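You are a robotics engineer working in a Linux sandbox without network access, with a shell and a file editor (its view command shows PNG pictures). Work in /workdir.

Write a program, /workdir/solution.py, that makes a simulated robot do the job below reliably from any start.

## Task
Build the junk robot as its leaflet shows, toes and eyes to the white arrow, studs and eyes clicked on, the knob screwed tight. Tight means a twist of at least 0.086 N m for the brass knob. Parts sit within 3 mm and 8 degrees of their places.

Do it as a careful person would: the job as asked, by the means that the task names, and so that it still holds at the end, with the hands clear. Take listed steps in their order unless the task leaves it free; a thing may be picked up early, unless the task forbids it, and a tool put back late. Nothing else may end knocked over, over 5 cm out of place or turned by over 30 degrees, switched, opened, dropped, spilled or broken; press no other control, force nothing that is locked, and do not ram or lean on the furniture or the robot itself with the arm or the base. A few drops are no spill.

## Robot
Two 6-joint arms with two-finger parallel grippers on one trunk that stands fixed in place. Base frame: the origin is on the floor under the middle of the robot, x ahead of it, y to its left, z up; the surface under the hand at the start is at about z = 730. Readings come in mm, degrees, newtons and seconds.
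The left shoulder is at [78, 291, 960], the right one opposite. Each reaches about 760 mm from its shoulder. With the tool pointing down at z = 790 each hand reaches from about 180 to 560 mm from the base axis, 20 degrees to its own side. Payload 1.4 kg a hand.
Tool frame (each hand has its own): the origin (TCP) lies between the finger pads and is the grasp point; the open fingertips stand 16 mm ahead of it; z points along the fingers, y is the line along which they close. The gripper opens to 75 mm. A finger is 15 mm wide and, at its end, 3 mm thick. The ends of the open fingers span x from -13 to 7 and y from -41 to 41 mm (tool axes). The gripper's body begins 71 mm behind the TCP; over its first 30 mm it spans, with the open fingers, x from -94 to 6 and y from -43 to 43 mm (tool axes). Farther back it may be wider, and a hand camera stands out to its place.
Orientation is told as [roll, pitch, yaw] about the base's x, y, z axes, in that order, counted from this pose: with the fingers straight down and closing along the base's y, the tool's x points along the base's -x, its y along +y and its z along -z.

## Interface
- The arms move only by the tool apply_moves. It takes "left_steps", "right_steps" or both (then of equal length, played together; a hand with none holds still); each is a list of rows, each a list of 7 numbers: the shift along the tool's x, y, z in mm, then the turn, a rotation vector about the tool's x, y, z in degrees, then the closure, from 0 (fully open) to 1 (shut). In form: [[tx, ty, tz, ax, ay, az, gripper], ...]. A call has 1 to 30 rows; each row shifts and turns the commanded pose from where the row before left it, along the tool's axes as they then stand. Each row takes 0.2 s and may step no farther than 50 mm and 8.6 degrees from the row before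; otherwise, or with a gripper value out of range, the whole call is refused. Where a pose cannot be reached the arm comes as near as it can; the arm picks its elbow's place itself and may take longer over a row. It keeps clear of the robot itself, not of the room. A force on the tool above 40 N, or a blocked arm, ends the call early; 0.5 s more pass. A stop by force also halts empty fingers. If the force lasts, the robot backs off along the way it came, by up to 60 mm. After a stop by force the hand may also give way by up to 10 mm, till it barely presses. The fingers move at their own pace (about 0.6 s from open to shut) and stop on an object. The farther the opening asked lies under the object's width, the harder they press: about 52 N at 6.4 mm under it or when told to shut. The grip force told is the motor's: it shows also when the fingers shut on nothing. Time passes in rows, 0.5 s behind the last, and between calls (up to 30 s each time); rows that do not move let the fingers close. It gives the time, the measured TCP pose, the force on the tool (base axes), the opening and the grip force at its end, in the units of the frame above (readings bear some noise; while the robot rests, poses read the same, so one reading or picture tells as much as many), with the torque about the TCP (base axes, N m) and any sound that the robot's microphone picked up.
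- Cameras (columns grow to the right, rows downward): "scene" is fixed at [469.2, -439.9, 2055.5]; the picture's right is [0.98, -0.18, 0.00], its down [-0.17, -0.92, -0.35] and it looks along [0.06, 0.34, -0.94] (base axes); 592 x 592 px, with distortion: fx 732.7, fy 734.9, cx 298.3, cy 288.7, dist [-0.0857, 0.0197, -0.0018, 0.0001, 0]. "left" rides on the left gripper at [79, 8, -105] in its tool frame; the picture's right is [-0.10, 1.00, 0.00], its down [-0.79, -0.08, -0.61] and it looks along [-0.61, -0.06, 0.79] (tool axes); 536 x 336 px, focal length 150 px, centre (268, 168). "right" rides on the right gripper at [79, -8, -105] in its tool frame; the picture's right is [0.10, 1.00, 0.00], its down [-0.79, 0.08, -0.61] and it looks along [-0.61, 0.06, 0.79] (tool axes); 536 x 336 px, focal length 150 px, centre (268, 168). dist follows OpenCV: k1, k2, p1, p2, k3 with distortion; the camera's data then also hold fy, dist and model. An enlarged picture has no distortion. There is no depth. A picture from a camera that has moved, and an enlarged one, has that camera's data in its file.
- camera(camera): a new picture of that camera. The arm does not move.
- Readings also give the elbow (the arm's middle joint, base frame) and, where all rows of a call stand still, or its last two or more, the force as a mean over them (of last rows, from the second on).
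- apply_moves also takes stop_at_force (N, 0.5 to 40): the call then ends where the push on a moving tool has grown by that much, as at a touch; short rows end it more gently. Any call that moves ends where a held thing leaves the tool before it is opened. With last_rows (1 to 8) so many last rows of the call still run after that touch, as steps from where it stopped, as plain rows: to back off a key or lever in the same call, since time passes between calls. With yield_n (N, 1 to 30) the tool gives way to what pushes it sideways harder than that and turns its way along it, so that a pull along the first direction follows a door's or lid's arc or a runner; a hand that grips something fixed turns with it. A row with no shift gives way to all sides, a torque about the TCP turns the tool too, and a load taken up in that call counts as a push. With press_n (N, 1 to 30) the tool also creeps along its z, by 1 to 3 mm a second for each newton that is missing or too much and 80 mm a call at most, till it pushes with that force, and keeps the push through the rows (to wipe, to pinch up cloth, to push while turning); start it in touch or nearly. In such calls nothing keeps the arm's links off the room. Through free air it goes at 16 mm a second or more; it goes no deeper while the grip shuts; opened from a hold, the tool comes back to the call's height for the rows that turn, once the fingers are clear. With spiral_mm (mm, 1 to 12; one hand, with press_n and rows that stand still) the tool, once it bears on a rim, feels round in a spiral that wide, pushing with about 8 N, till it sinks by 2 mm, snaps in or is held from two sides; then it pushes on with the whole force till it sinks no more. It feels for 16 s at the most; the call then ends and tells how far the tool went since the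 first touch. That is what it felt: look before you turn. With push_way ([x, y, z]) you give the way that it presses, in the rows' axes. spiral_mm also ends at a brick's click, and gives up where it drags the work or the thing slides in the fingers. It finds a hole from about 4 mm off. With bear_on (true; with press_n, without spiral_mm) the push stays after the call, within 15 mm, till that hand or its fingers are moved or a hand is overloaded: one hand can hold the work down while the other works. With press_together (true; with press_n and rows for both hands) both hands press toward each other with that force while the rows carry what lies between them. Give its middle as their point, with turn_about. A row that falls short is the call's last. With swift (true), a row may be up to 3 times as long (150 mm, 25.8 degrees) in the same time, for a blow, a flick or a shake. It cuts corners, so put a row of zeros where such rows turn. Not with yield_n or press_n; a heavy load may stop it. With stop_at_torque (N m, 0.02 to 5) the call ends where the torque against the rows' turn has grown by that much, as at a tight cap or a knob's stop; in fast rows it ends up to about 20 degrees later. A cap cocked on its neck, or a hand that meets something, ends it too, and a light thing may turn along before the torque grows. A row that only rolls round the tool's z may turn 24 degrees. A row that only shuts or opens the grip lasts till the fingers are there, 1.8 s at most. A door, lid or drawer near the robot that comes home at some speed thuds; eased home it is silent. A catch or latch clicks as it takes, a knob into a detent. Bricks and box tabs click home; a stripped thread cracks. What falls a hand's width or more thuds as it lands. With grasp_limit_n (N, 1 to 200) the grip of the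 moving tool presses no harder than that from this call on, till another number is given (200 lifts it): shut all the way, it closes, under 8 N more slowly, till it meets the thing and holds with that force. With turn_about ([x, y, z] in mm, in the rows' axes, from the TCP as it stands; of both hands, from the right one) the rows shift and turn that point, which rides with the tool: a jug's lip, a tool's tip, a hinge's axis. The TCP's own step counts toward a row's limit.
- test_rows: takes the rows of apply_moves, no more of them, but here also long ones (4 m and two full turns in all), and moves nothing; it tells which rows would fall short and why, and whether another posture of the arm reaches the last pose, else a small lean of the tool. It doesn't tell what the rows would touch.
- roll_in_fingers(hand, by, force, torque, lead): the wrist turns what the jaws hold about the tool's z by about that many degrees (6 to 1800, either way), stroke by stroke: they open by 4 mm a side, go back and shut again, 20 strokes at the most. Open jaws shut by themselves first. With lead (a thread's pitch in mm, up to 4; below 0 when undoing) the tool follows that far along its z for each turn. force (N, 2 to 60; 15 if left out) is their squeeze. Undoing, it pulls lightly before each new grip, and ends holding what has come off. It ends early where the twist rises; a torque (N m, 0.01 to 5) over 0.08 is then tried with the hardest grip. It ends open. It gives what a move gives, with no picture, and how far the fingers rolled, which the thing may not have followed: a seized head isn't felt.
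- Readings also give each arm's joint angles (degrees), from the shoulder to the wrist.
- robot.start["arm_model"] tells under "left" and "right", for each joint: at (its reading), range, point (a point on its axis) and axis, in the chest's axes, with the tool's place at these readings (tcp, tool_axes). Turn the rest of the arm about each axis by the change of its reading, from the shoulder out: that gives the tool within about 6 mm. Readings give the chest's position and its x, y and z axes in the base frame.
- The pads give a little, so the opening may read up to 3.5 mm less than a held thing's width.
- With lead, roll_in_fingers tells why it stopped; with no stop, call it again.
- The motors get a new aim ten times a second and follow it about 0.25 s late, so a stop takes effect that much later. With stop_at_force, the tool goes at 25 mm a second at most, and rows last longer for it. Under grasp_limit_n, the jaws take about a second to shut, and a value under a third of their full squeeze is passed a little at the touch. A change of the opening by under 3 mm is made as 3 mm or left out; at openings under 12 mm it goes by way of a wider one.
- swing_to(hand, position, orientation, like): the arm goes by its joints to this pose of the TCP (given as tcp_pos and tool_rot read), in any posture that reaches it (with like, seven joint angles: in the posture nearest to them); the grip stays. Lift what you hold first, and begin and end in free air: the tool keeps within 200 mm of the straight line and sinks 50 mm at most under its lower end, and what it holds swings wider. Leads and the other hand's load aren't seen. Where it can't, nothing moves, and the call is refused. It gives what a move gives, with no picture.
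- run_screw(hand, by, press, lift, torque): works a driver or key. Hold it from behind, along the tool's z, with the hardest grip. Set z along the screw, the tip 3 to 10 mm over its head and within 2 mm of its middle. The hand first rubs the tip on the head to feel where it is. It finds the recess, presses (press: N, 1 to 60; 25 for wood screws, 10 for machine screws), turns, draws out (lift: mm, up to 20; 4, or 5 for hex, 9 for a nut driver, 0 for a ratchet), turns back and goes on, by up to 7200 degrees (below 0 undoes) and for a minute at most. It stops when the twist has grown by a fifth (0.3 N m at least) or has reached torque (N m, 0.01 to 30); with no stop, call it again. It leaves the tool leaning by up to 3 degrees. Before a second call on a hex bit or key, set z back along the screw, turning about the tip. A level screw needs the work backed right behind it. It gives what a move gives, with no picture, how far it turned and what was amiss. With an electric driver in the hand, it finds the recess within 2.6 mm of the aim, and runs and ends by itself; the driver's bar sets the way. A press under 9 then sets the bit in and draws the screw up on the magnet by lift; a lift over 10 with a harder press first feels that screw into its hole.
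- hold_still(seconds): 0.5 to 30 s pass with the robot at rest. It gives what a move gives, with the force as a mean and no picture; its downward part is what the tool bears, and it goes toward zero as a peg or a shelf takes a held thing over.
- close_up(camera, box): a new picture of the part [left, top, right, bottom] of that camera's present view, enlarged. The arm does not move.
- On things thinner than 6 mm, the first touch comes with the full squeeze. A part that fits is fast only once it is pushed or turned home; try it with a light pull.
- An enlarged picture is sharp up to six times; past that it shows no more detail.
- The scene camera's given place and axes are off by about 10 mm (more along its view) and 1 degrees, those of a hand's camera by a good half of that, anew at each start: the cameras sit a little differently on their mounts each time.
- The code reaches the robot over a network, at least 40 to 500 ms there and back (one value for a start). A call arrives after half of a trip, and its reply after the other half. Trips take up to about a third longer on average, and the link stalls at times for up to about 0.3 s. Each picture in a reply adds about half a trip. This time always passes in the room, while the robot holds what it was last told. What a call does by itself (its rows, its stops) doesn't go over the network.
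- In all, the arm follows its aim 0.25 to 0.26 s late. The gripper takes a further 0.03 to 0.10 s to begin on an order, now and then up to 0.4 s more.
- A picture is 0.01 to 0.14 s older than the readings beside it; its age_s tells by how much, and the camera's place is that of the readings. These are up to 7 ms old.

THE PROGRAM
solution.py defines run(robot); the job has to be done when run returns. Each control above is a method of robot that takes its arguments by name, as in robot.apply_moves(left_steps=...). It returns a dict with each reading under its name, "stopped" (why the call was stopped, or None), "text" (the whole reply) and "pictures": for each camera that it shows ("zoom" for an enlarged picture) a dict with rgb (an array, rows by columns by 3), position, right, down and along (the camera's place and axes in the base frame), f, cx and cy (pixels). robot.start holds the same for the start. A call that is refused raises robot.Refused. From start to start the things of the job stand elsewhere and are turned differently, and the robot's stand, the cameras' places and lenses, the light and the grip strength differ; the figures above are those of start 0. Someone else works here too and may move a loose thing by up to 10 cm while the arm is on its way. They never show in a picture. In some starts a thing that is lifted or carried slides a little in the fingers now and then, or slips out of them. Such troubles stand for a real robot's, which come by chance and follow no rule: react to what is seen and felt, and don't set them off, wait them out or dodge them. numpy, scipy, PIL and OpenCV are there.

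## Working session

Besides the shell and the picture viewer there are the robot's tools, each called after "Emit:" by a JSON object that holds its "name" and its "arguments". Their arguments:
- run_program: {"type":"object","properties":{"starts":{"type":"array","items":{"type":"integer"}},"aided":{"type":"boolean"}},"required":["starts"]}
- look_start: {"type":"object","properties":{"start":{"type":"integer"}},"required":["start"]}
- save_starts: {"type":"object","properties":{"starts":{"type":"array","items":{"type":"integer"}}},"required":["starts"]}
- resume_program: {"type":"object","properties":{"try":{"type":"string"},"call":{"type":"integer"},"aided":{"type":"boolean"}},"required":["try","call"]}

Start 0 reads:
clock: 0.0
left_tcp_pos: [299.9, 144.7, 1008.8]
left_tool_rot: [-0.9, 0.2, -0.5]
left_contact_force: [-0.3, 0.7, -0.5]
left_moment: [-0.01, -0.01, 0.0]
left_finger_gap: 75.0
left_grasp_force: 0.0
left_joint angles: [28.3, 11.5, 0.0, 85.4, 82.9, 89.1, 27.8]
left_elbow: [123.9, 266.0, 1219.0]
right_tcp_pos: [306.3, -128.9, 1005.1]
right_tool_rot: [0.5, 0.2, 1.0]
right_contact_force: [-0.3, 0.2, 0.4]
right_moment: [-0.02, 0.01, -0.02]
right_finger_gap: 75.0
right_grasp_force: 0.0
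right_joint angles: [30.4, 14.6, 0.0, 82.4, 83.0, 89.5, 29.4]
right_elbow: [135.0, -256.0, 1215.0]
chest position: [-0.1, -0.1, 960.2]
chest axes: [[1.0, 0.0, 0.0], [0.0, 1.0, 0.0], [0.0, 0.0, 1.0]]
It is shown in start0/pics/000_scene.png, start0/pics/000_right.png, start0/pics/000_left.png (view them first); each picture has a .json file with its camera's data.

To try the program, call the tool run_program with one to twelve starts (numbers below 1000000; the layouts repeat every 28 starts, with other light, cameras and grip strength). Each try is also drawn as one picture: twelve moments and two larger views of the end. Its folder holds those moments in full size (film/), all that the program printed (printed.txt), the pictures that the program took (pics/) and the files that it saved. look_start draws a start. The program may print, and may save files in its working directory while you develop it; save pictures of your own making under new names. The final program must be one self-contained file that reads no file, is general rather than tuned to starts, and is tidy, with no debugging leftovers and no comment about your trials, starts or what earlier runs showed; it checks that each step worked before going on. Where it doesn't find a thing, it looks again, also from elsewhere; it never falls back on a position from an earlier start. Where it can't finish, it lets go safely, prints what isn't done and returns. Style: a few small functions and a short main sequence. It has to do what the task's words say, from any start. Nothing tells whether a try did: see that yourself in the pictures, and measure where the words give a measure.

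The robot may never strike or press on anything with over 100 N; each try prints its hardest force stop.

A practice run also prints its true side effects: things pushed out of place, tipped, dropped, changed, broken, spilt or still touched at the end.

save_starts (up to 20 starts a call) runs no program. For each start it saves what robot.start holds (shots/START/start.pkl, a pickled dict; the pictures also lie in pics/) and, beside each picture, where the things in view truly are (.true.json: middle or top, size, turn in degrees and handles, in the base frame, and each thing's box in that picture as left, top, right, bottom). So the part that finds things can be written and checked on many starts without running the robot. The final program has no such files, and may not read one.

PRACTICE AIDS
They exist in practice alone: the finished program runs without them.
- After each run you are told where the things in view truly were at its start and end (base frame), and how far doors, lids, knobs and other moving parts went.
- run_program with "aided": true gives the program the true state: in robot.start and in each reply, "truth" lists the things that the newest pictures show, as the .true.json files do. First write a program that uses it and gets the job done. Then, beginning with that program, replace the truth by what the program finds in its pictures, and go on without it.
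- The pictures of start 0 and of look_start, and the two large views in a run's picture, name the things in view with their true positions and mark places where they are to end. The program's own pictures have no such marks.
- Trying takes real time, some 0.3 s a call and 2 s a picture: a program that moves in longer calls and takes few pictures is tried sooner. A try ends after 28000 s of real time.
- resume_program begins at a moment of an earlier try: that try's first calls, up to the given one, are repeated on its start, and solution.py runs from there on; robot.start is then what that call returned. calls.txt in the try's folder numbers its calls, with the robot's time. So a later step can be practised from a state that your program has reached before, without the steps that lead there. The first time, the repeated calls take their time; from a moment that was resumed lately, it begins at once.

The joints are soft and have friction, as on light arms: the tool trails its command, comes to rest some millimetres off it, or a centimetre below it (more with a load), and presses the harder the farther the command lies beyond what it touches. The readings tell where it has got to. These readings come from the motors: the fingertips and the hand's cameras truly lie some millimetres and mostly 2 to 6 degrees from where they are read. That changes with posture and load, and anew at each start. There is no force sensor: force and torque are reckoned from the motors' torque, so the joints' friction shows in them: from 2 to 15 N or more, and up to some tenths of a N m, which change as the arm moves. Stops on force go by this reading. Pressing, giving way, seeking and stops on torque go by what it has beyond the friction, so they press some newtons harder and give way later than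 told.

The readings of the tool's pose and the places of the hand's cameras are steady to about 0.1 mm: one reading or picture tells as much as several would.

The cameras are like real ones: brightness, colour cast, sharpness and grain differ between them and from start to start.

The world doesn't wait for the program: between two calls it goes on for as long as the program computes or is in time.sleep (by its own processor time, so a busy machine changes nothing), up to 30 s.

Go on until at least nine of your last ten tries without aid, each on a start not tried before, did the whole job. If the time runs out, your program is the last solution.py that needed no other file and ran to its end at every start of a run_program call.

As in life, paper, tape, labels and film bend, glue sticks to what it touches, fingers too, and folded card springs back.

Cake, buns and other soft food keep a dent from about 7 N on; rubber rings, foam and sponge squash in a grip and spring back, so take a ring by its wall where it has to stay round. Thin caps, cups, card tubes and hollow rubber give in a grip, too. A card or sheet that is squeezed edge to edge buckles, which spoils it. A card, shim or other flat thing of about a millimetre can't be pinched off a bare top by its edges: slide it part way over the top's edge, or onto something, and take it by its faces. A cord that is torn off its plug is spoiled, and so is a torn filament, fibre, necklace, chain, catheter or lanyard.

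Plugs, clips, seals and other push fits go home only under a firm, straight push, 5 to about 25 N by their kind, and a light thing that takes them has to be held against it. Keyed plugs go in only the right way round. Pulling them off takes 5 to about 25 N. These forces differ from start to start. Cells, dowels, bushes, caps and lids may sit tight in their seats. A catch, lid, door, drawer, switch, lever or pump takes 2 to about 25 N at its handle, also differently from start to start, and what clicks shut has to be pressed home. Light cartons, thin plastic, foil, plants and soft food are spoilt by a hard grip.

```bash
cd /workdir && ls -laR . | head -50 && cat start0/pics/*.json && nproc && free -g && python3 -V
```

```text
.:
total 16
drwxr-xr-x  4 agent agent 4096 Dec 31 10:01 .
drwxr-xr-x 22 root  root  4096 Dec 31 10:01 ..
drwxr-xr-x  2 agent agent 4096 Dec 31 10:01 pics
drwxr-xr-x  3 agent agent 4096 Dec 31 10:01 start0

./pics:
total 8
drwxr-xr-x 2 agent agent 4096 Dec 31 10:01 .
drwxr-xr-x 4 agent agent 4096 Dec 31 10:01 ..

./start0:
total 12
drwxr-xr-x 3 agent agent 4096 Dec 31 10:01 .
drwxr-xr-x 4 agent agent 4096 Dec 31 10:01 ..
drwxr-xr-x 2 agent agent 4096 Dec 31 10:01 pics

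./start0/pics:
total 928
drwxr-xr-x 2 agent agent   4096 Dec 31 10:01 .
drwxr-xr-x 3 agent agent   4096 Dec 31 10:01 ..
-rw-r--r-- 1 agent agent    198 Jan  1  1970 000_left.json
-rw-r--r-- 1 agent agent 227921 Jan  1  1970 000_left.png
-rw-r--r-- 1 agent agent    196 Jan  1  1970 000_right.json
-rw-r--r-- 1 agent agent 241165 Jan  1  1970 000_right.png
-rw-r--r-- 1 agent agent    276 Jan  1  1970 000_scene.json
-rw-r--r-- 1 agent agent 455772 Jan  1  1970 000_scene.png
{"position": [222.3, 154.8, 1114.0], "right": [0.1047, 0.9944, -0.0149], "down": [0.7894, -0.0741, 0.6094], "along": [0.6049, -0.0756, -0.7927], "f": 149.5, "cx": 268.0, "cy": 168.0, "age_s": 0.038}{"position": [226.8, -138.1, 1110.0], "right": [-0.1154, 0.9933, 0.0093], "down": [0.788, 0.0859, 0.6095], "along": [0.6047, 0.0777, -0.7927], "f": 149.5, "cx": 268.0, "cy": 168.0, "age_s": 0.032}{"position": [469.2, -439.9, 2055.5], "right": [0.9838, -0.1793, 0.0], "down": [-0.1682, -0.9227, -0.3468], "along": [0.0622, 0.3412, -0.9379], "f": 732.7, "cx": 298.3, "cy": 288.7, "fy": 734.9, "dist": [-0.0857, 0.0197, -0.0018, 0.0001, 0], "model": "radial", "age_s": 0.031}2
               total        used        free      shared  buff/cache   available
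Mem:               3           0           3           0           0           3
Swap:              0           0           0
Python 3.13.15
```

View /workdir/start0/pics/000_scene.png

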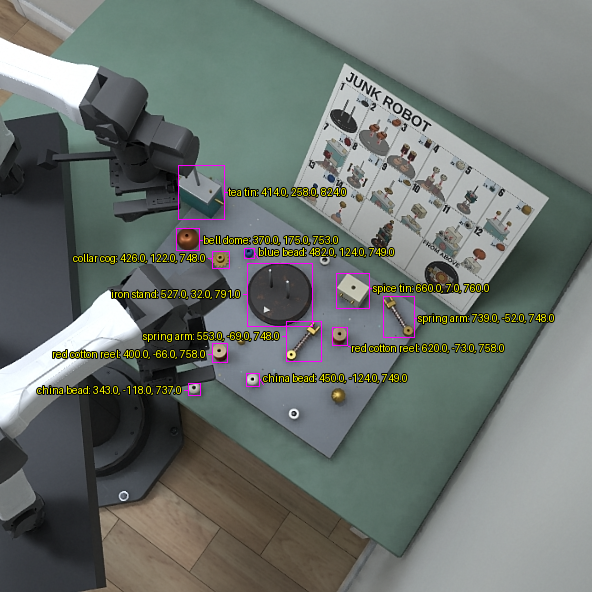

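View /workdir/start0/pics/000_right.png

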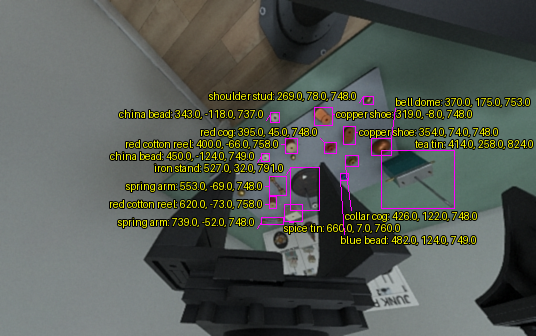

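View /workdir/start0/pics/000_left.png

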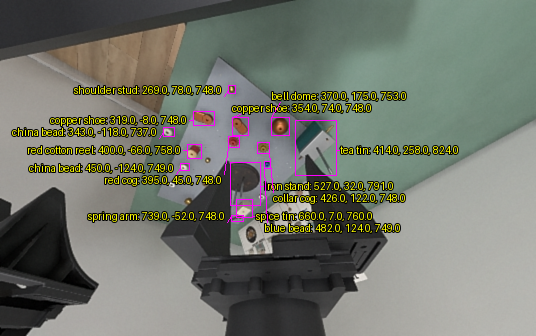

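```bash
cd /workdir && cat > solution.py <<'EOF'
import numpy as np, pickle
from PIL import Image
def run(robot):
    s=robot.start
    for k,v in s.items():
        if k!='pictures': print(k, repr(v))
    print({k:(v if k!='rgb' else v.shape) for k,v in s['pictures']['scene'].items()})
    i=0
    for box in ([290,55,560,325],[300,60,400,160],[370,90,470,190],[450,130,550,230],[290,130,390,230],[360,160,460,260],[420,210,520,310],[230,245,330,345],[150,150,250,250],[320,260,420,360],[180,220,280,320],[260,330,360,430]):
        r=robot.close_up(camera='scene',box=box)
        print(r['text'])
        print({k:(v if k!='rgb' else v.shape) for k,v in r['pictures']['zoom'].items()})
EOF
```

```text
(no output)
```

Emit:
{"name": "run_program", "arguments": {"starts": [0], "aided": true}}

```text
start 0: the program ran to its end; ended at 2 s after 12 calls; force stops 0; side effects: none; picture: runs/001_start0/film.png
truly, at the start (base frame, mm): iron stand middle [527.0, 32.0, 791.0], turned -45.0 degrees; copper shoe middle [354.0, 74.0, 748.0], turned 114.0 degrees; red cotton reel middle [620.0, -73.0, 758.0], turned -46.0 degrees; china bead middle [343.0, -118.0, 737.0], turned -143.0 degrees; copper shoe middle [319.0, -8.0, 748.0], turned -26.0 degrees; red cotton reel middle [400.0, -66.0, 758.0], turned 38.0 degrees; china bead middle [450.0, -124.0, 749.0], turned -87.0 degrees; tea tin middle [414.0, 258.0, 824.0], turned 136.0 degrees; spring arm middle [553.0, -69.0, 748.0], turned 131.0 degrees; spring arm middle [739.0, -52.0, 748.0], turned -161.0 degrees; red cog middle [395.0, 45.0, 748.0], turned 138.0 degrees; collar cog middle [426.0, 122.0, 748.0], turned -45.0 degrees; spice tin middle [660.0, 7.0, 760.0], turned -45.0 degrees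; bell dome middle [370.0, 175.0, 753.0], turned -45.0 degrees; blue bead middle [482.0, 124.0, 749.0], turned -31.0 degrees; shoulder stud middle [269.0, 78.0, 748.0], turned -45.0 degrees
truly, at the end (base frame, mm): iron stand middle [527.0, 32.0, 791.0], turned -45.0 degrees; copper shoe middle [354.0, 74.0, 748.0], turned 114.0 degrees; red cotton reel middle [620.0, -73.0, 758.0], turned -46.0 degrees; china bead middle [343.0, -118.0, 737.0], turned -143.0 degrees; copper shoe middle [319.0, -8.0, 748.0], turned -26.0 degrees; red cotton reel middle [400.0, -66.0, 758.0], turned 38.0 degrees; china bead middle [450.0, -124.0, 749.0], turned -87.0 degrees; tea tin middle [414.0, 258.0, 824.0], turned 136.0 degrees; spring arm middle [553.0, -69.0, 748.0], turned 131.0 degrees; spring arm middle [739.0, -52.0, 748.0], turned -161.0 degrees; red cog middle [395.0, 45.0, 748.0], turned 138.0 degrees; collar cog middle [426.0, 122.0, 748.0], turned -45.0 degrees; spice tin middle [660.0, 7.0, 760.0], turned -45.0 degrees; bell dome middle [370.0, 175.0, 753.0], turned -45.0 degrees; blue bead middle [482.0, 124.0, 749.0], turned -31.0 degrees; shoulder stud middle [269.0, 78.0, 748.0], turned -45.0 degrees
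 4223.6, 'cx': -878.0, 'cy': 926.4, 'age_s': 0.046, 'rgb': (592, 592, 3)}
5.90 times; it has an f, cx and cy of its own
{'position': array([ 469.2, -439.9, 2055.5]), 'right': array([ 0.9838, -0.1793,  0.    ]), 'down': array([-0.1682, -0.9227, -0.3468]), 'along': array([ 0.0622,  0.3412, -0.9379]), 'f': 4320.7, 'cx': 48.8, 'cy': 936.8, 'age_s': 0.037, 'rgb': (592, 592, 3)}
5.87 times; it has an f, cx and cy of its own
{'position': array([ 469.2, -439.9, 2055.5]), 'right': array([ 0.9838, -0.1793,  0.    ]), 'down': array([-0.1682, -0.9227, -0.3468]), 'along': array([ 0.0622,  0.3412, -0.9379]), 'f': 4298.8, 'cx': -362.3, 'cy': 758.2, 'age_s': 0.027, 'rgb': (592, 592, 3)}
5.83 times; it has an f, cx and cy of its own
{'position': array([ 469.2, -439.9, 2055.5]), 'right': array([ 0.9838, -0.1793,  0.    ]), 'down': array([-0.1682, -0.9227, -0.3468]), 'along': array([ 0.0622,  0.3412, -0.9379]), 'f': 4269.8, 'cx': -710.7, 'cy': 463.4, 'age_s': 0.028, 'rgb': (592, 592, 3)}
5.91 times; it has an f, cx and cy of its own
{'position': array([ 469.2, -439.9, 2055.5]), 'right': array([ 0.9838, -0.1793,  0.    ]), 'down': array([-0.1682, -0.9227, -0.3468]), 'along': array([ 0.0622,  0.3412, -0.9379]), 'f': 4331.7, 'cx': 404.3, 'cy': 258.5, 'age_s': 0.018, 'rgb': (592, 592, 3)}
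5.87 times; it has an f, cx and cy of its own
{'position': array([ 469.2, -439.9, 2055.5]), 'right': array([ 0.9838, -0.1793,  0.    ]), 'down': array([-0.1682, -0.9227, -0.3468]), 'along': array([ 0.0622,  0.3412, -0.9379]), 'f': 4302.4, 'cx': 875.6, 'cy': 817.1, 'age_s': 0.032, 'rgb': (592, 592, 3)}
5.90 times; it has an f, cx and cy of its own
{'position': array([ 469.2, -439.9, 2055.5]), 'right': array([ 0.9838, -0.1793,  0.    ]), 'down': array([-0.1682, -0.9227, -0.3468]), 'along': array([ 0.0622,  0.3412, -0.9379]), 'f': 4320.7, 'cx': -128.1, 'cy': 169.9, 'age_s': 0.046, 'rgb': (592, 592, 3)}
5.90 times; it has an f, cx and cy of its own
{'position': array([ 469.2, -439.9, 2055.5]), 'right': array([ 0.9838, -0.1793,  0.    ]), 'down': array([-0.1682, -0.9227, -0.3468]), 'along': array([ 0.0622,  0.3412, -0.9379]), 'f': 4324.4, 'cx': 699.9, 'cy': 406.2, 'age_s': 0.027, 'rgb': (592, 592, 3)}
5.89 times; it has an f, cx and cy of its own
{'position': array([ 469.2, -439.9, 2055.5]), 'right': array([ 0.9838, -0.1793,  0.    ]), 'down': array([-0.1682, -0.9227, -0.3468]), 'along': array([ 0.0622,  0.3412, -0.9379]), 'f': 4317.0, 'cx': 226.6, 'cy': -242.4, 'age_s': 0.04, 'rgb': (592, 592, 3)}
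```

Emit:
{"name": "save_starts", "arguments": {"starts": [0,1,2,3,4,5,6,7,8,9,10,11,12,13]}}

```text
shots/0: start.pkl, pics/000_scene.true.json, pics/000_right.true.json, pics/000_left.true.json
shots/1: start.pkl, pics/000_scene.true.json, pics/000_right.true.json, pics/000_left.true.json
shots/2: start.pkl, pics/000_scene.true.json, pics/000_right.true.json, pics/000_left.true.json
shots/3: start.pkl, pics/000_scene.true.json, pics/000_right.true.json, pics/000_left.true.json
shots/4: start.pkl, pics/000_scene.true.json, pics/000_right.true.json, pics/000_left.true.json
shots/5: start.pkl, pics/000_scene.true.json, pics/000_right.true.json, pics/000_left.true.json
shots/6: start.pkl, pics/000_scene.true.json, pics/000_right.true.json, pics/000_left.true.json
shots/7: start.pkl, pics/000_scene.true.json, pics/000_right.true.json, pics/000_left.true.json
shots/8: start.pkl, pics/000_scene.true.json, pics/000_right.true.json, pics/000_left.true.json
shots/9: start.pkl, pics/000_scene.true.json, pics/000_right.true.json, pics/000_left.true.json
shots/10: start.pkl, pics/000_scene.true.json, pics/000_right.true.json, pics/000_left.true.json
shots/11: start.pkl, pics/000_scene.true.json, pics/000_right.true.json, pics/000_left.true.json
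shots/12: start.pkl, pics/000_scene.true.json, pics/000_right.true.json, pics/000_left.true.json
shots/13: start.pkl, pics/000_scene.true.json, pics/000_right.true.json, pics/000_left.true.json
```

```bash
cd /workdir && ls -R runs/001_start0 shots/0; head -c 14000 runs/001_start0/printed.txt; cat runs/001_start0/calls.txt
```

```text
runs/001_start0:
calls.txt
film
film.png
pics
printed.txt
solution.py

runs/001_start0/film:
00_0s.png
01_0s.png
02_0s.png
03_0s.png
04_0s.png
05_0s.png
06_2s.png
07_2s.png
08_2s.png
09_2s.png
10_2s.png
11_2s.png

runs/001_start0/pics:
000_left.json
000_left.png
000_right.json
000_right.png
000_scene.json
000_scene.png
001_zoom.json
001_zoom.png
002_zoom.json
002_zoom.png
003_zoom.json
003_zoom.png
004_zoom.json
004_zoom.png
005_zoom.json
005_zoom.png
006_zoom.json
006_zoom.png
007_zoom.json
007_zoom.png
008_zoom.json
008_zoom.png
009_zoom.json
009_zoom.png
010_zoom.json
010_zoom.png
011_zoom.json
011_zoom.png
012_zoom.json
012_zoom.png

shots/0:
pics
start.pkl

shots/0/pics:
000_left.json
000_left.png
000_left.true.json
000_right.json
000_right.png
000_right.true.json
000_scene.json
000_scene.png
000_scene.true.json
stopped None
text 'clock: 0.0\nleft_tcp_pos: [299.9, 144.7, 1008.8]\nleft_tool_rot: [-0.9, 0.2, -0.5]\nleft_contact_force: [-0.3, 0.7, -0.5]\nleft_moment: [-0.01, -0.01, 0.0]\nleft_finger_gap: 75.0\nleft_grasp_force: 0.0\nleft_joint angles: [28.3, 11.5, 0.0, 85.4, 82.9, 89.1, 27.8]\nleft_elbow: [123.9, 266.0, 1219.0]\nright_tcp_pos: [306.3, -128.9, 1005.1]\nright_tool_rot: [0.5, 0.2, 1.0]\nright_contact_force: [-0.3, 0.2, 0.4]\nright_moment: [-0.02, 0.01, -0.02]\nright_finger_gap: 75.0\nright_grasp_force: 0.0\nright_joint angles: [30.4, 14.6, 0.0, 82.4, 83.0, 89.5, 29.4]\nright_elbow: [135.0, -256.0, 1215.0]\nchest position: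 [-0.1, -0.1, 960.2]\nchest axes: [[1.0, 0.0, 0.0], [0.0, 1.0, 0.0], [0.0, 0.0, 1.0]]'
clock 0.0
left_tcp_pos [299.9, 144.7, 1008.8]
left_tool_rot [-0.9, 0.2, -0.5]
left_contact_force [-0.3, 0.7, -0.5]
left_moment [-0.01, -0.01, 0.0]
left_finger_gap 75.0
left_grasp_force 0.0
left_joint angles [28.3, 11.5, 0.0, 85.4, 82.9, 89.1, 27.8]
left_elbow [123.9, 266.0, 1219.0]
right_tcp_pos [306.3, -128.9, 1005.1]
right_tool_rot [0.5, 0.2, 1.0]
right_contact_force [-0.3, 0.2, 0.4]
right_moment [-0.02, 0.01, -0.02]
right_finger_gap 75.0
right_grasp_force 0.0
right_joint angles [30.4, 14.6, 0.0, 82.4, 83.0, 89.5, 29.4]
right_elbow [135.0, -256.0, 1215.0]
chest position [-0.1, -0.1, 960.2]
chest axes [[1.0, 0.0, 0.0], [0.0, 1.0, 0.0], [0.0, 0.0, 1.0]]
truth [{'name': 'iron stand', 'centre': [527.0, 32.0, 791.0], 'size': [124.0, 124.0, 98.0], 'yaw': -45.0, 'tilt': 0, 'foot_top_z': [742.0, 840.0]}, {'name': 'copper shoe', 'centre': [354.0, 74.0, 748.0], 'size': [25.0, 46.0, 12.0], 'yaw': 114.0, 'tilt': 0, 'foot_top_z': [742.0, 754.0]}, {'name': 'red cotton reel', 'centre': [620.0, -73.0, 758.0], 'size': [26.0, 26.0, 32.0], 'yaw': -46.0, 'tilt': 0, 'foot_top_z': [742.0, 774.0]}, {'name': 'china bead', 'centre': [343.0, -118.0, 737.0], 'size': [22.0, 22.0, 14.0], 'yaw': -143.0, 'tilt': 180, 'foot_top_z': [730.0, 744.0]}, {'name': 'copper shoe', 'centre': [319.0, -8.0, 748.0], 'size': [25.0, 46.0, 12.0], 'yaw': -26.0, 'tilt': 0, 'foot_top_z': [742.0, 754.0]}, {'name': 'red cotton reel', 'centre': [400.0, -66.0, 758.0], 'size': [26.0, 26.0, 32.0], 'yaw': 38.0, 'tilt': 0, 'foot_top_z': [742.0, 774.0]}, {'name': 'china bead', 'centre': [450.0, -124.0, 749.0], 'size': [22.0, 22.0, 14.0], 'yaw': -87.0, 'tilt': 0, 'foot_top_z': [742.0, 756.0]}, {'name': 'tea tin', 'centre': [414.0, 258.0, 824.0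], 'size': [114.0, 60.0, 164.0], 'yaw': 136.0, 'tilt': 0, 'foot_top_z': [742.0, 906.0]}, {'name': 'spring arm', 'centre': [553.0, -69.0, 748.0], 'size': [18.0, 85.0, 12.0], 'yaw': 131.0, 'tilt': 0, 'foot_top_z': [742.0, 754.0]}, {'name': 'spring arm', 'centre': [739.0, -52.0, 748.0], 'size': [18.0, 85.0, 12.0], 'yaw': -161.0, 'tilt': 0, 'foot_top_z': [742.0, 754.0]}, {'name': 'red cog', 'centre': [395.0, 45.0, 748.0], 'size': [31.0, 31.0, 12.0], 'yaw': 138.0, 'tilt': 0, 'foot_top_z': [742.0, 754.0]}, {'name': 'collar cog', 'centre': [426.0, 122.0, 748.0], 'size': [33.0, 33.0, 12.0], 'yaw': -45.0, 'tilt': 0, 'foot_top_z': [742.0, 754.0]}, {'name': 'spice tin', 'centre': [660.0, 7.0, 760.0], 'size': [50.0, 36.0, 43.0], 'yaw': -45.0, 'tilt': 90, 'foot_top_z': [742.0, 778.0]}, {'name': 'bell dome', 'centre': [370.0, 175.0, 753.0], 'size': [44.0, 44.0, 22.0], 'yaw': -45.0, 'tilt': 0, 'foot_top_z': [742.0, 764.0]}, {'name': 'blue bead', 'centre': [482.0, 124.0, 749.0], 'size': [19.0, 19.0, 14.0], 'yaw': -31.0, 'tilt': 0, 'foot_top_z': [742.0, 756.0]}, {'name': 'shoulder stud', 'centre': [269.0, 78.0, 748.0], 'size': [15.0, 15.0, 12.0], 'yaw': -45.0, 'tilt': 0, 'foot_top_z': [742.0, 754.0]}]
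arm_model {'left': {'at': [28.28, 11.5, 0.0, 85.4, 82.9, 89.12, 27.8], 'range': [[-148.0, 173.0], [-88.0, 118.0], [0.0, 0.0], [2.0, 175.0], [-88.0, 88.0], [2.0, 178.0], [-118.0, 118.0]], 'point': [[60.0, 300.0, -40.9], [77.6, 290.5, 0.0], [77.6, 290.5, 0.0], [124.0, 265.6, 258.7], [344.5, 146.9, 288.8], [379.5, 128.1, 214.9], [344.6, 146.3, 179.5]], 'axis': [[0.0, 0.0, -1.0], [0.4738, 0.8806, 0.0], [0.0, 0.0, 0.0], [0.4738, 0.8806, 0.0], [0.4738, 0.8806, 0.0], [0.8806, -0.4738, 0.0034], [0.0043, 0.0151, 0.9999]], 'slides': [False, False, False, False, False, False, False], 'tcp': [300.0, 144.7, 48.7], 'tool_axes': [[-1.0, 0.0084, 0.0041], [0.0084, 0.9999, -0.0152], [-0.0043, -0.0151, -0.9999]]}, 'right': {'at': [30.39, 14.61, 0.0, 82.37, 82.96, 89.49, 29.41], 'range': [[-148.0, 173.0], [-88.0, 118.0], [0.0, 0.0], [2.0, 175.0], [-88.0, 88.0], [2.0, 178.0], [-118.0, 118.0]], 'point': [[60.0, -300.0, -40.9], [77.2, -289.9, 0.0], [77.2, -289.9, 0.0], [134.7, -256.2, 255.5], [350.8, -129.5, 285.2], [384.9, -109.5, 211.3], [350.7, -129.1, 175.9]], 'axis': [[0.0, 0.0, 1.0], [-0.5059, 0.8626, 0.0], [0.0, 0.0, 0.0], [-0.5059, 0.8626, 0.0], [-0.5059, 0.8626, 0.0], [-0.8626, -0.5059, -0.001], [-0.0037, 0.0082, -1.0]], 'slides': [False, False, False, False, False, False, False], 'tcp': [306.2, -128.8, 45.1], 'tool_axes': [[-0.9999, -0.0171, 0.0035], [-0.017, 0.9998, 0.0083], [-0.0037, 0.0082, -1.0]]}}
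{'position': array([ 469.2, -439.9, 2055.5]), 'right': array([ 0.9838, -0.1793,  0.    ]), 'down': array([-0.1682, -0.9227, -0.3468]), 'along': array([ 0.0622,  0.3412, -0.9379]), 'f': 732.7, 'cx': 298.3, 'cy': 288.7, 'fy': 734.9, 'dist': array([-0.0857,  0.0197, -0.0018,  0.0001,  0.    ]), 'model': 'radial', 'age_s': 0.031, 'rgb': (592, 592, 3)}
2.15 times; it has an f, cx and cy of its own
{'position': array([ 469.2, -439.9, 2055.5]), 'right': array([ 0.9838, -0.1793,  0.    ]), 'down': array([-0.1682, -0.9227, -0.3468]), 'along': array([ 0.0622,  0.3412, -0.9379]), 'f': 1578.2, 'cx': 17.9, 'cy': 511.5, 'age_s': 0.021, 'rgb': (592, 592, 3)}
5.84 times; it has an f, cx and cy of its own
{'position': array([ 469.2, -439.9, 2055.5]), 'right': array([ 0.9838, -0.1793,  0.    ]), 'down': array([-0.1682, -0.9227, -0.3468]), 'along': array([ 0.0622,  0.3412, -0.9379]), 'f': 4280.6, 'cx': -8.9, 'cy': 1342.8, 'age_s': 0.045, 'rgb': (592, 592, 3)}
5.83 times; it has an f, cx and cy of its own
{'position': array([ 469.2, -439.9, 2055.5]), 'right': array([ 0.9838, -0.1793,  0.    ]), 'down': array([-0.1682, -0.9227, -0.3468]), 'along': array([ 0.0622,  0.3412, -0.9379]), 'f': 4269.8, 'cx': -418.7, 'cy': 1165.5, 'age_s': 0.022, 'rgb': (592, 592, 3)}
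5.76 times; it has an f, cx and cy of its own
{'position': array([ 469.2, -439.9, 2055.5]), 'right': array([ 0.9838, -0.1793,  0.    ]), 'down': array([-0.1682, -0.9227, -0.3468]), 'along': array([ 0.0622,  0.3412, -0.9379]), 'f': 4223.6, 'cx': -878.0, 'cy': 926.4, 'age_s': 0.046, 'rgb': (592, 592, 3)}
5.90 times; it has an f, cx and cy of its own
{'position': array([ 469.2, -439.9, 2055.5]), 'right': array([ 0.9838, -0.1793,  0.    ]), 'down': array([-0.1682, -0.9227, -0.3468]), 'along': array([ 0.0622,  0.3412, -0.9379]), 'f': 4320.7, 'cx': 48.8, 'cy': 936.8, 'age_s': 0.037, 'rgb': (592, 592, 3)}
5.87 times; it has an f, cx and cy of its own
{'position': array([ 469.2, -439.9, 2055.5]), 'right': array([ 0.9838, -0.1793,  0.    ]), 'down': array([-0.1682, -0.9227, -0.3468]), 'along': array([ 0.0622,  0.3412, -0.9379]), 'f': 4298.8, 'cx': -362.3, 'cy': 758.2, 'age_s': 0.027, 'rgb': (592, 592, 3)}
5.83 times; it has an f, cx and cy of its own
{'position': array([ 469.2, -439.9, 2055.5]), 'right': array([ 0.9838, -0.1793,  0.    ]), 'down': array([-0.1682, -0.9227, -0.3468]), 'along': array([ 0.0622,  0.3412, -0.9379]), 'f': 4269.8, 'cx': -710.7, 'cy': 463.4, 'age_s': 0.028, 'rgb': (592, 592, 3)}
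5.91 times; it has an f, cx and cy of its own
{'position': array([ 469.2, -439.9, 2055.5]), 'right': array([ 0.9838, -0.1793,  0.    ]), 'down': array([-0.1682, -0.9227, -0.3468]), 'along': array([ 0.0622,  0.3412, -0.9379]), 'f': 4331.7, 'cx': 404.3, 'cy': 258.5, 'age_s': 0.018, 'rgb': (592, 592, 3)}
5.87 times; it has an f, cx and cy of its own
{'position': array([ 469.2, -439.9, 2055.5]), 'right': array([ 0.9838, -0.1793,  0.    ]), 'down': array([-0.1682, -0.9227, -0.3468]), 'along': array([ 0.0622,  0.3412, -0.9379]), 'f': 4302.4, 'cx': 875.6, 'cy': 817.1, 'age_s': 0.032, 'rgb': (592, 592, 3)}
5.90 times; it has an f, cx and cy of its own
{'position': array([ 469.2, -439.9, 2055.5]), 'right': array([ 0.9838, -0.1793,  0.    ]), 'down': array([-0.1682, -0.9227, -0.3468]), 'along': array([ 0.0622,  0.3412, -0.9379]), 'f': 4320.7, 'cx': -128.1, 'cy': 169.9, 'age_s': 0.046, 'rgb': (592, 592, 3)}
5.90 times; it has an f, cx and cy of its own
{'position': array([ 469.2, -439.9, 2055.5]), 'right': array([ 0.9838, -0.1793,  0.    ]), 'down': array([-0.1682, -0.9227, -0.3468]), 'along': array([ 0.0622,  0.3412, -0.9379]), 'f': 4324.4, 'cx': 699.9, 'cy': 406.2, 'age_s': 0.027, 'rgb': (592, 592, 3)}
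5.89 times; it has an f, cx and cy of its own
{'position': array([ 469.2, -439.9, 2055.5]), 'right': array([ 0.9838, -0.1793,  0.    ]), 'down': array([-0.1682, -0.9227, -0.3468]), 'along': array([ 0.0622,  0.3412, -0.9379]), 'f': 4317.0, 'cx': 226.6, 'cy': -242.4, 'age_s': 0.04, 'rgb': (592, 592, 3)}
1 0.1 s close_up
2 0.3 s close_up
3 0.5 s close_up
4 0.7 s close_up
5 0.9 s close_up
6 1.1 s close_up
7 1.3 s close_up
8 1.4 s close_up
9 1.6 s close_up
10 1.8 s close_up
11 2.0 s close_up
12 2.2 s close_up
```

View /workdir/runs/001_start0/film.png

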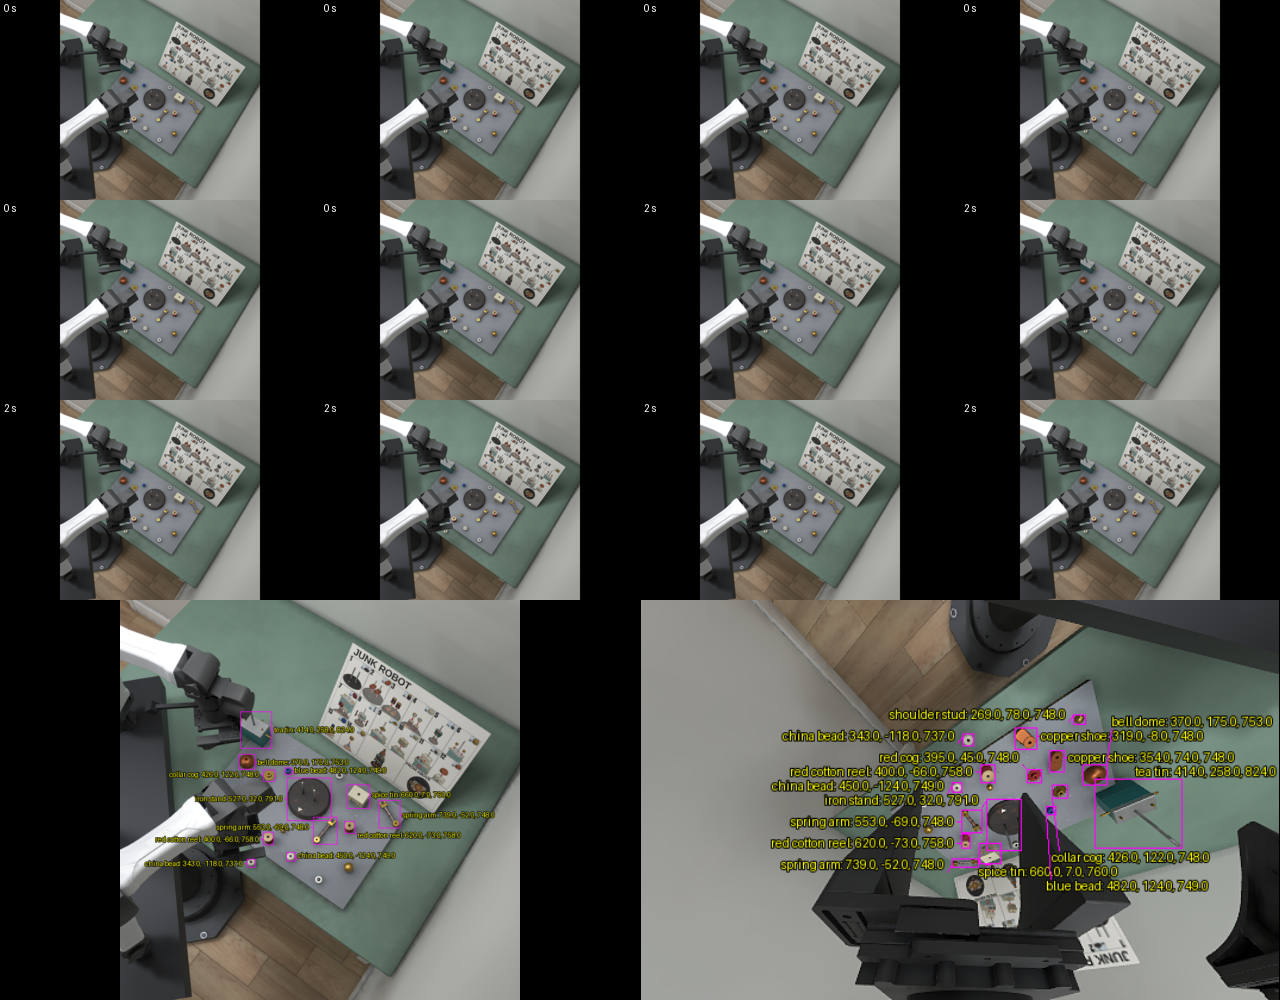

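View /workdir/runs/001_start0/pics/001_zoom.png

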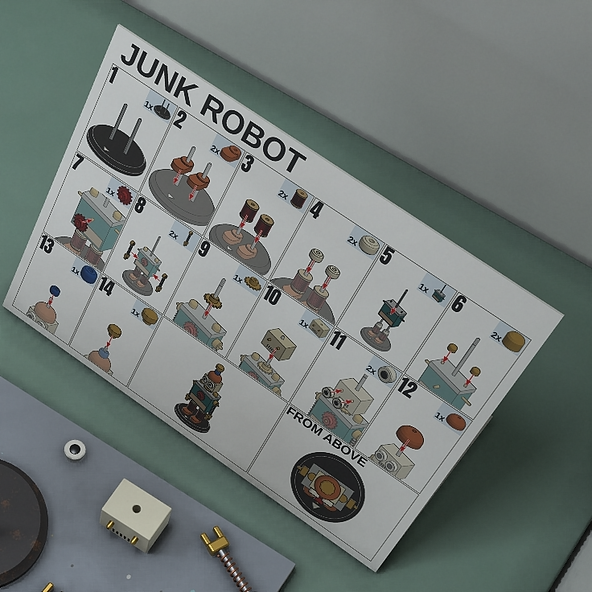

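```bash
cd /workdir && mkdir -p dev tmp && cat > dev/mont.py <<'EOF'
import sys
from PIL import Image
def mont(files,out,cols=3,scale=1.0):
    ims=[Image.open(f).convert('RGB') if isinstance(f,str) else Image.fromarray(f) for f in files]
    if scale!=1: ims=[i.resize((int(i.width*scale),int(i.height*scale)),Image.LANCZOS) for i in ims]
    w=max(i.width for i in ims);h=max(i.height for i in ims)
    rows=(len(ims)+cols-1)//cols
    M=Image.new('RGB',(w*cols,h*rows))
    for k,i in enumerate(ims): M.paste(i,((k%cols)*w,(k//cols)*h))
    M.save(out)
if __name__=='__main__':
    mont(sys.argv[4:],sys.argv[1],int(sys.argv[2]),float(sys.argv[3]))
EOF
python3 dev/mont.py tmp/a.png 3 1 runs/001_start0/pics/00[2-7]_zoom.png; python3 dev/mont.py tmp/b.png 3 1 runs/001_start0/pics/00[89]_zoom.png runs/001_start0/pics/01*_zoom.png
```

```text
(no output)
```

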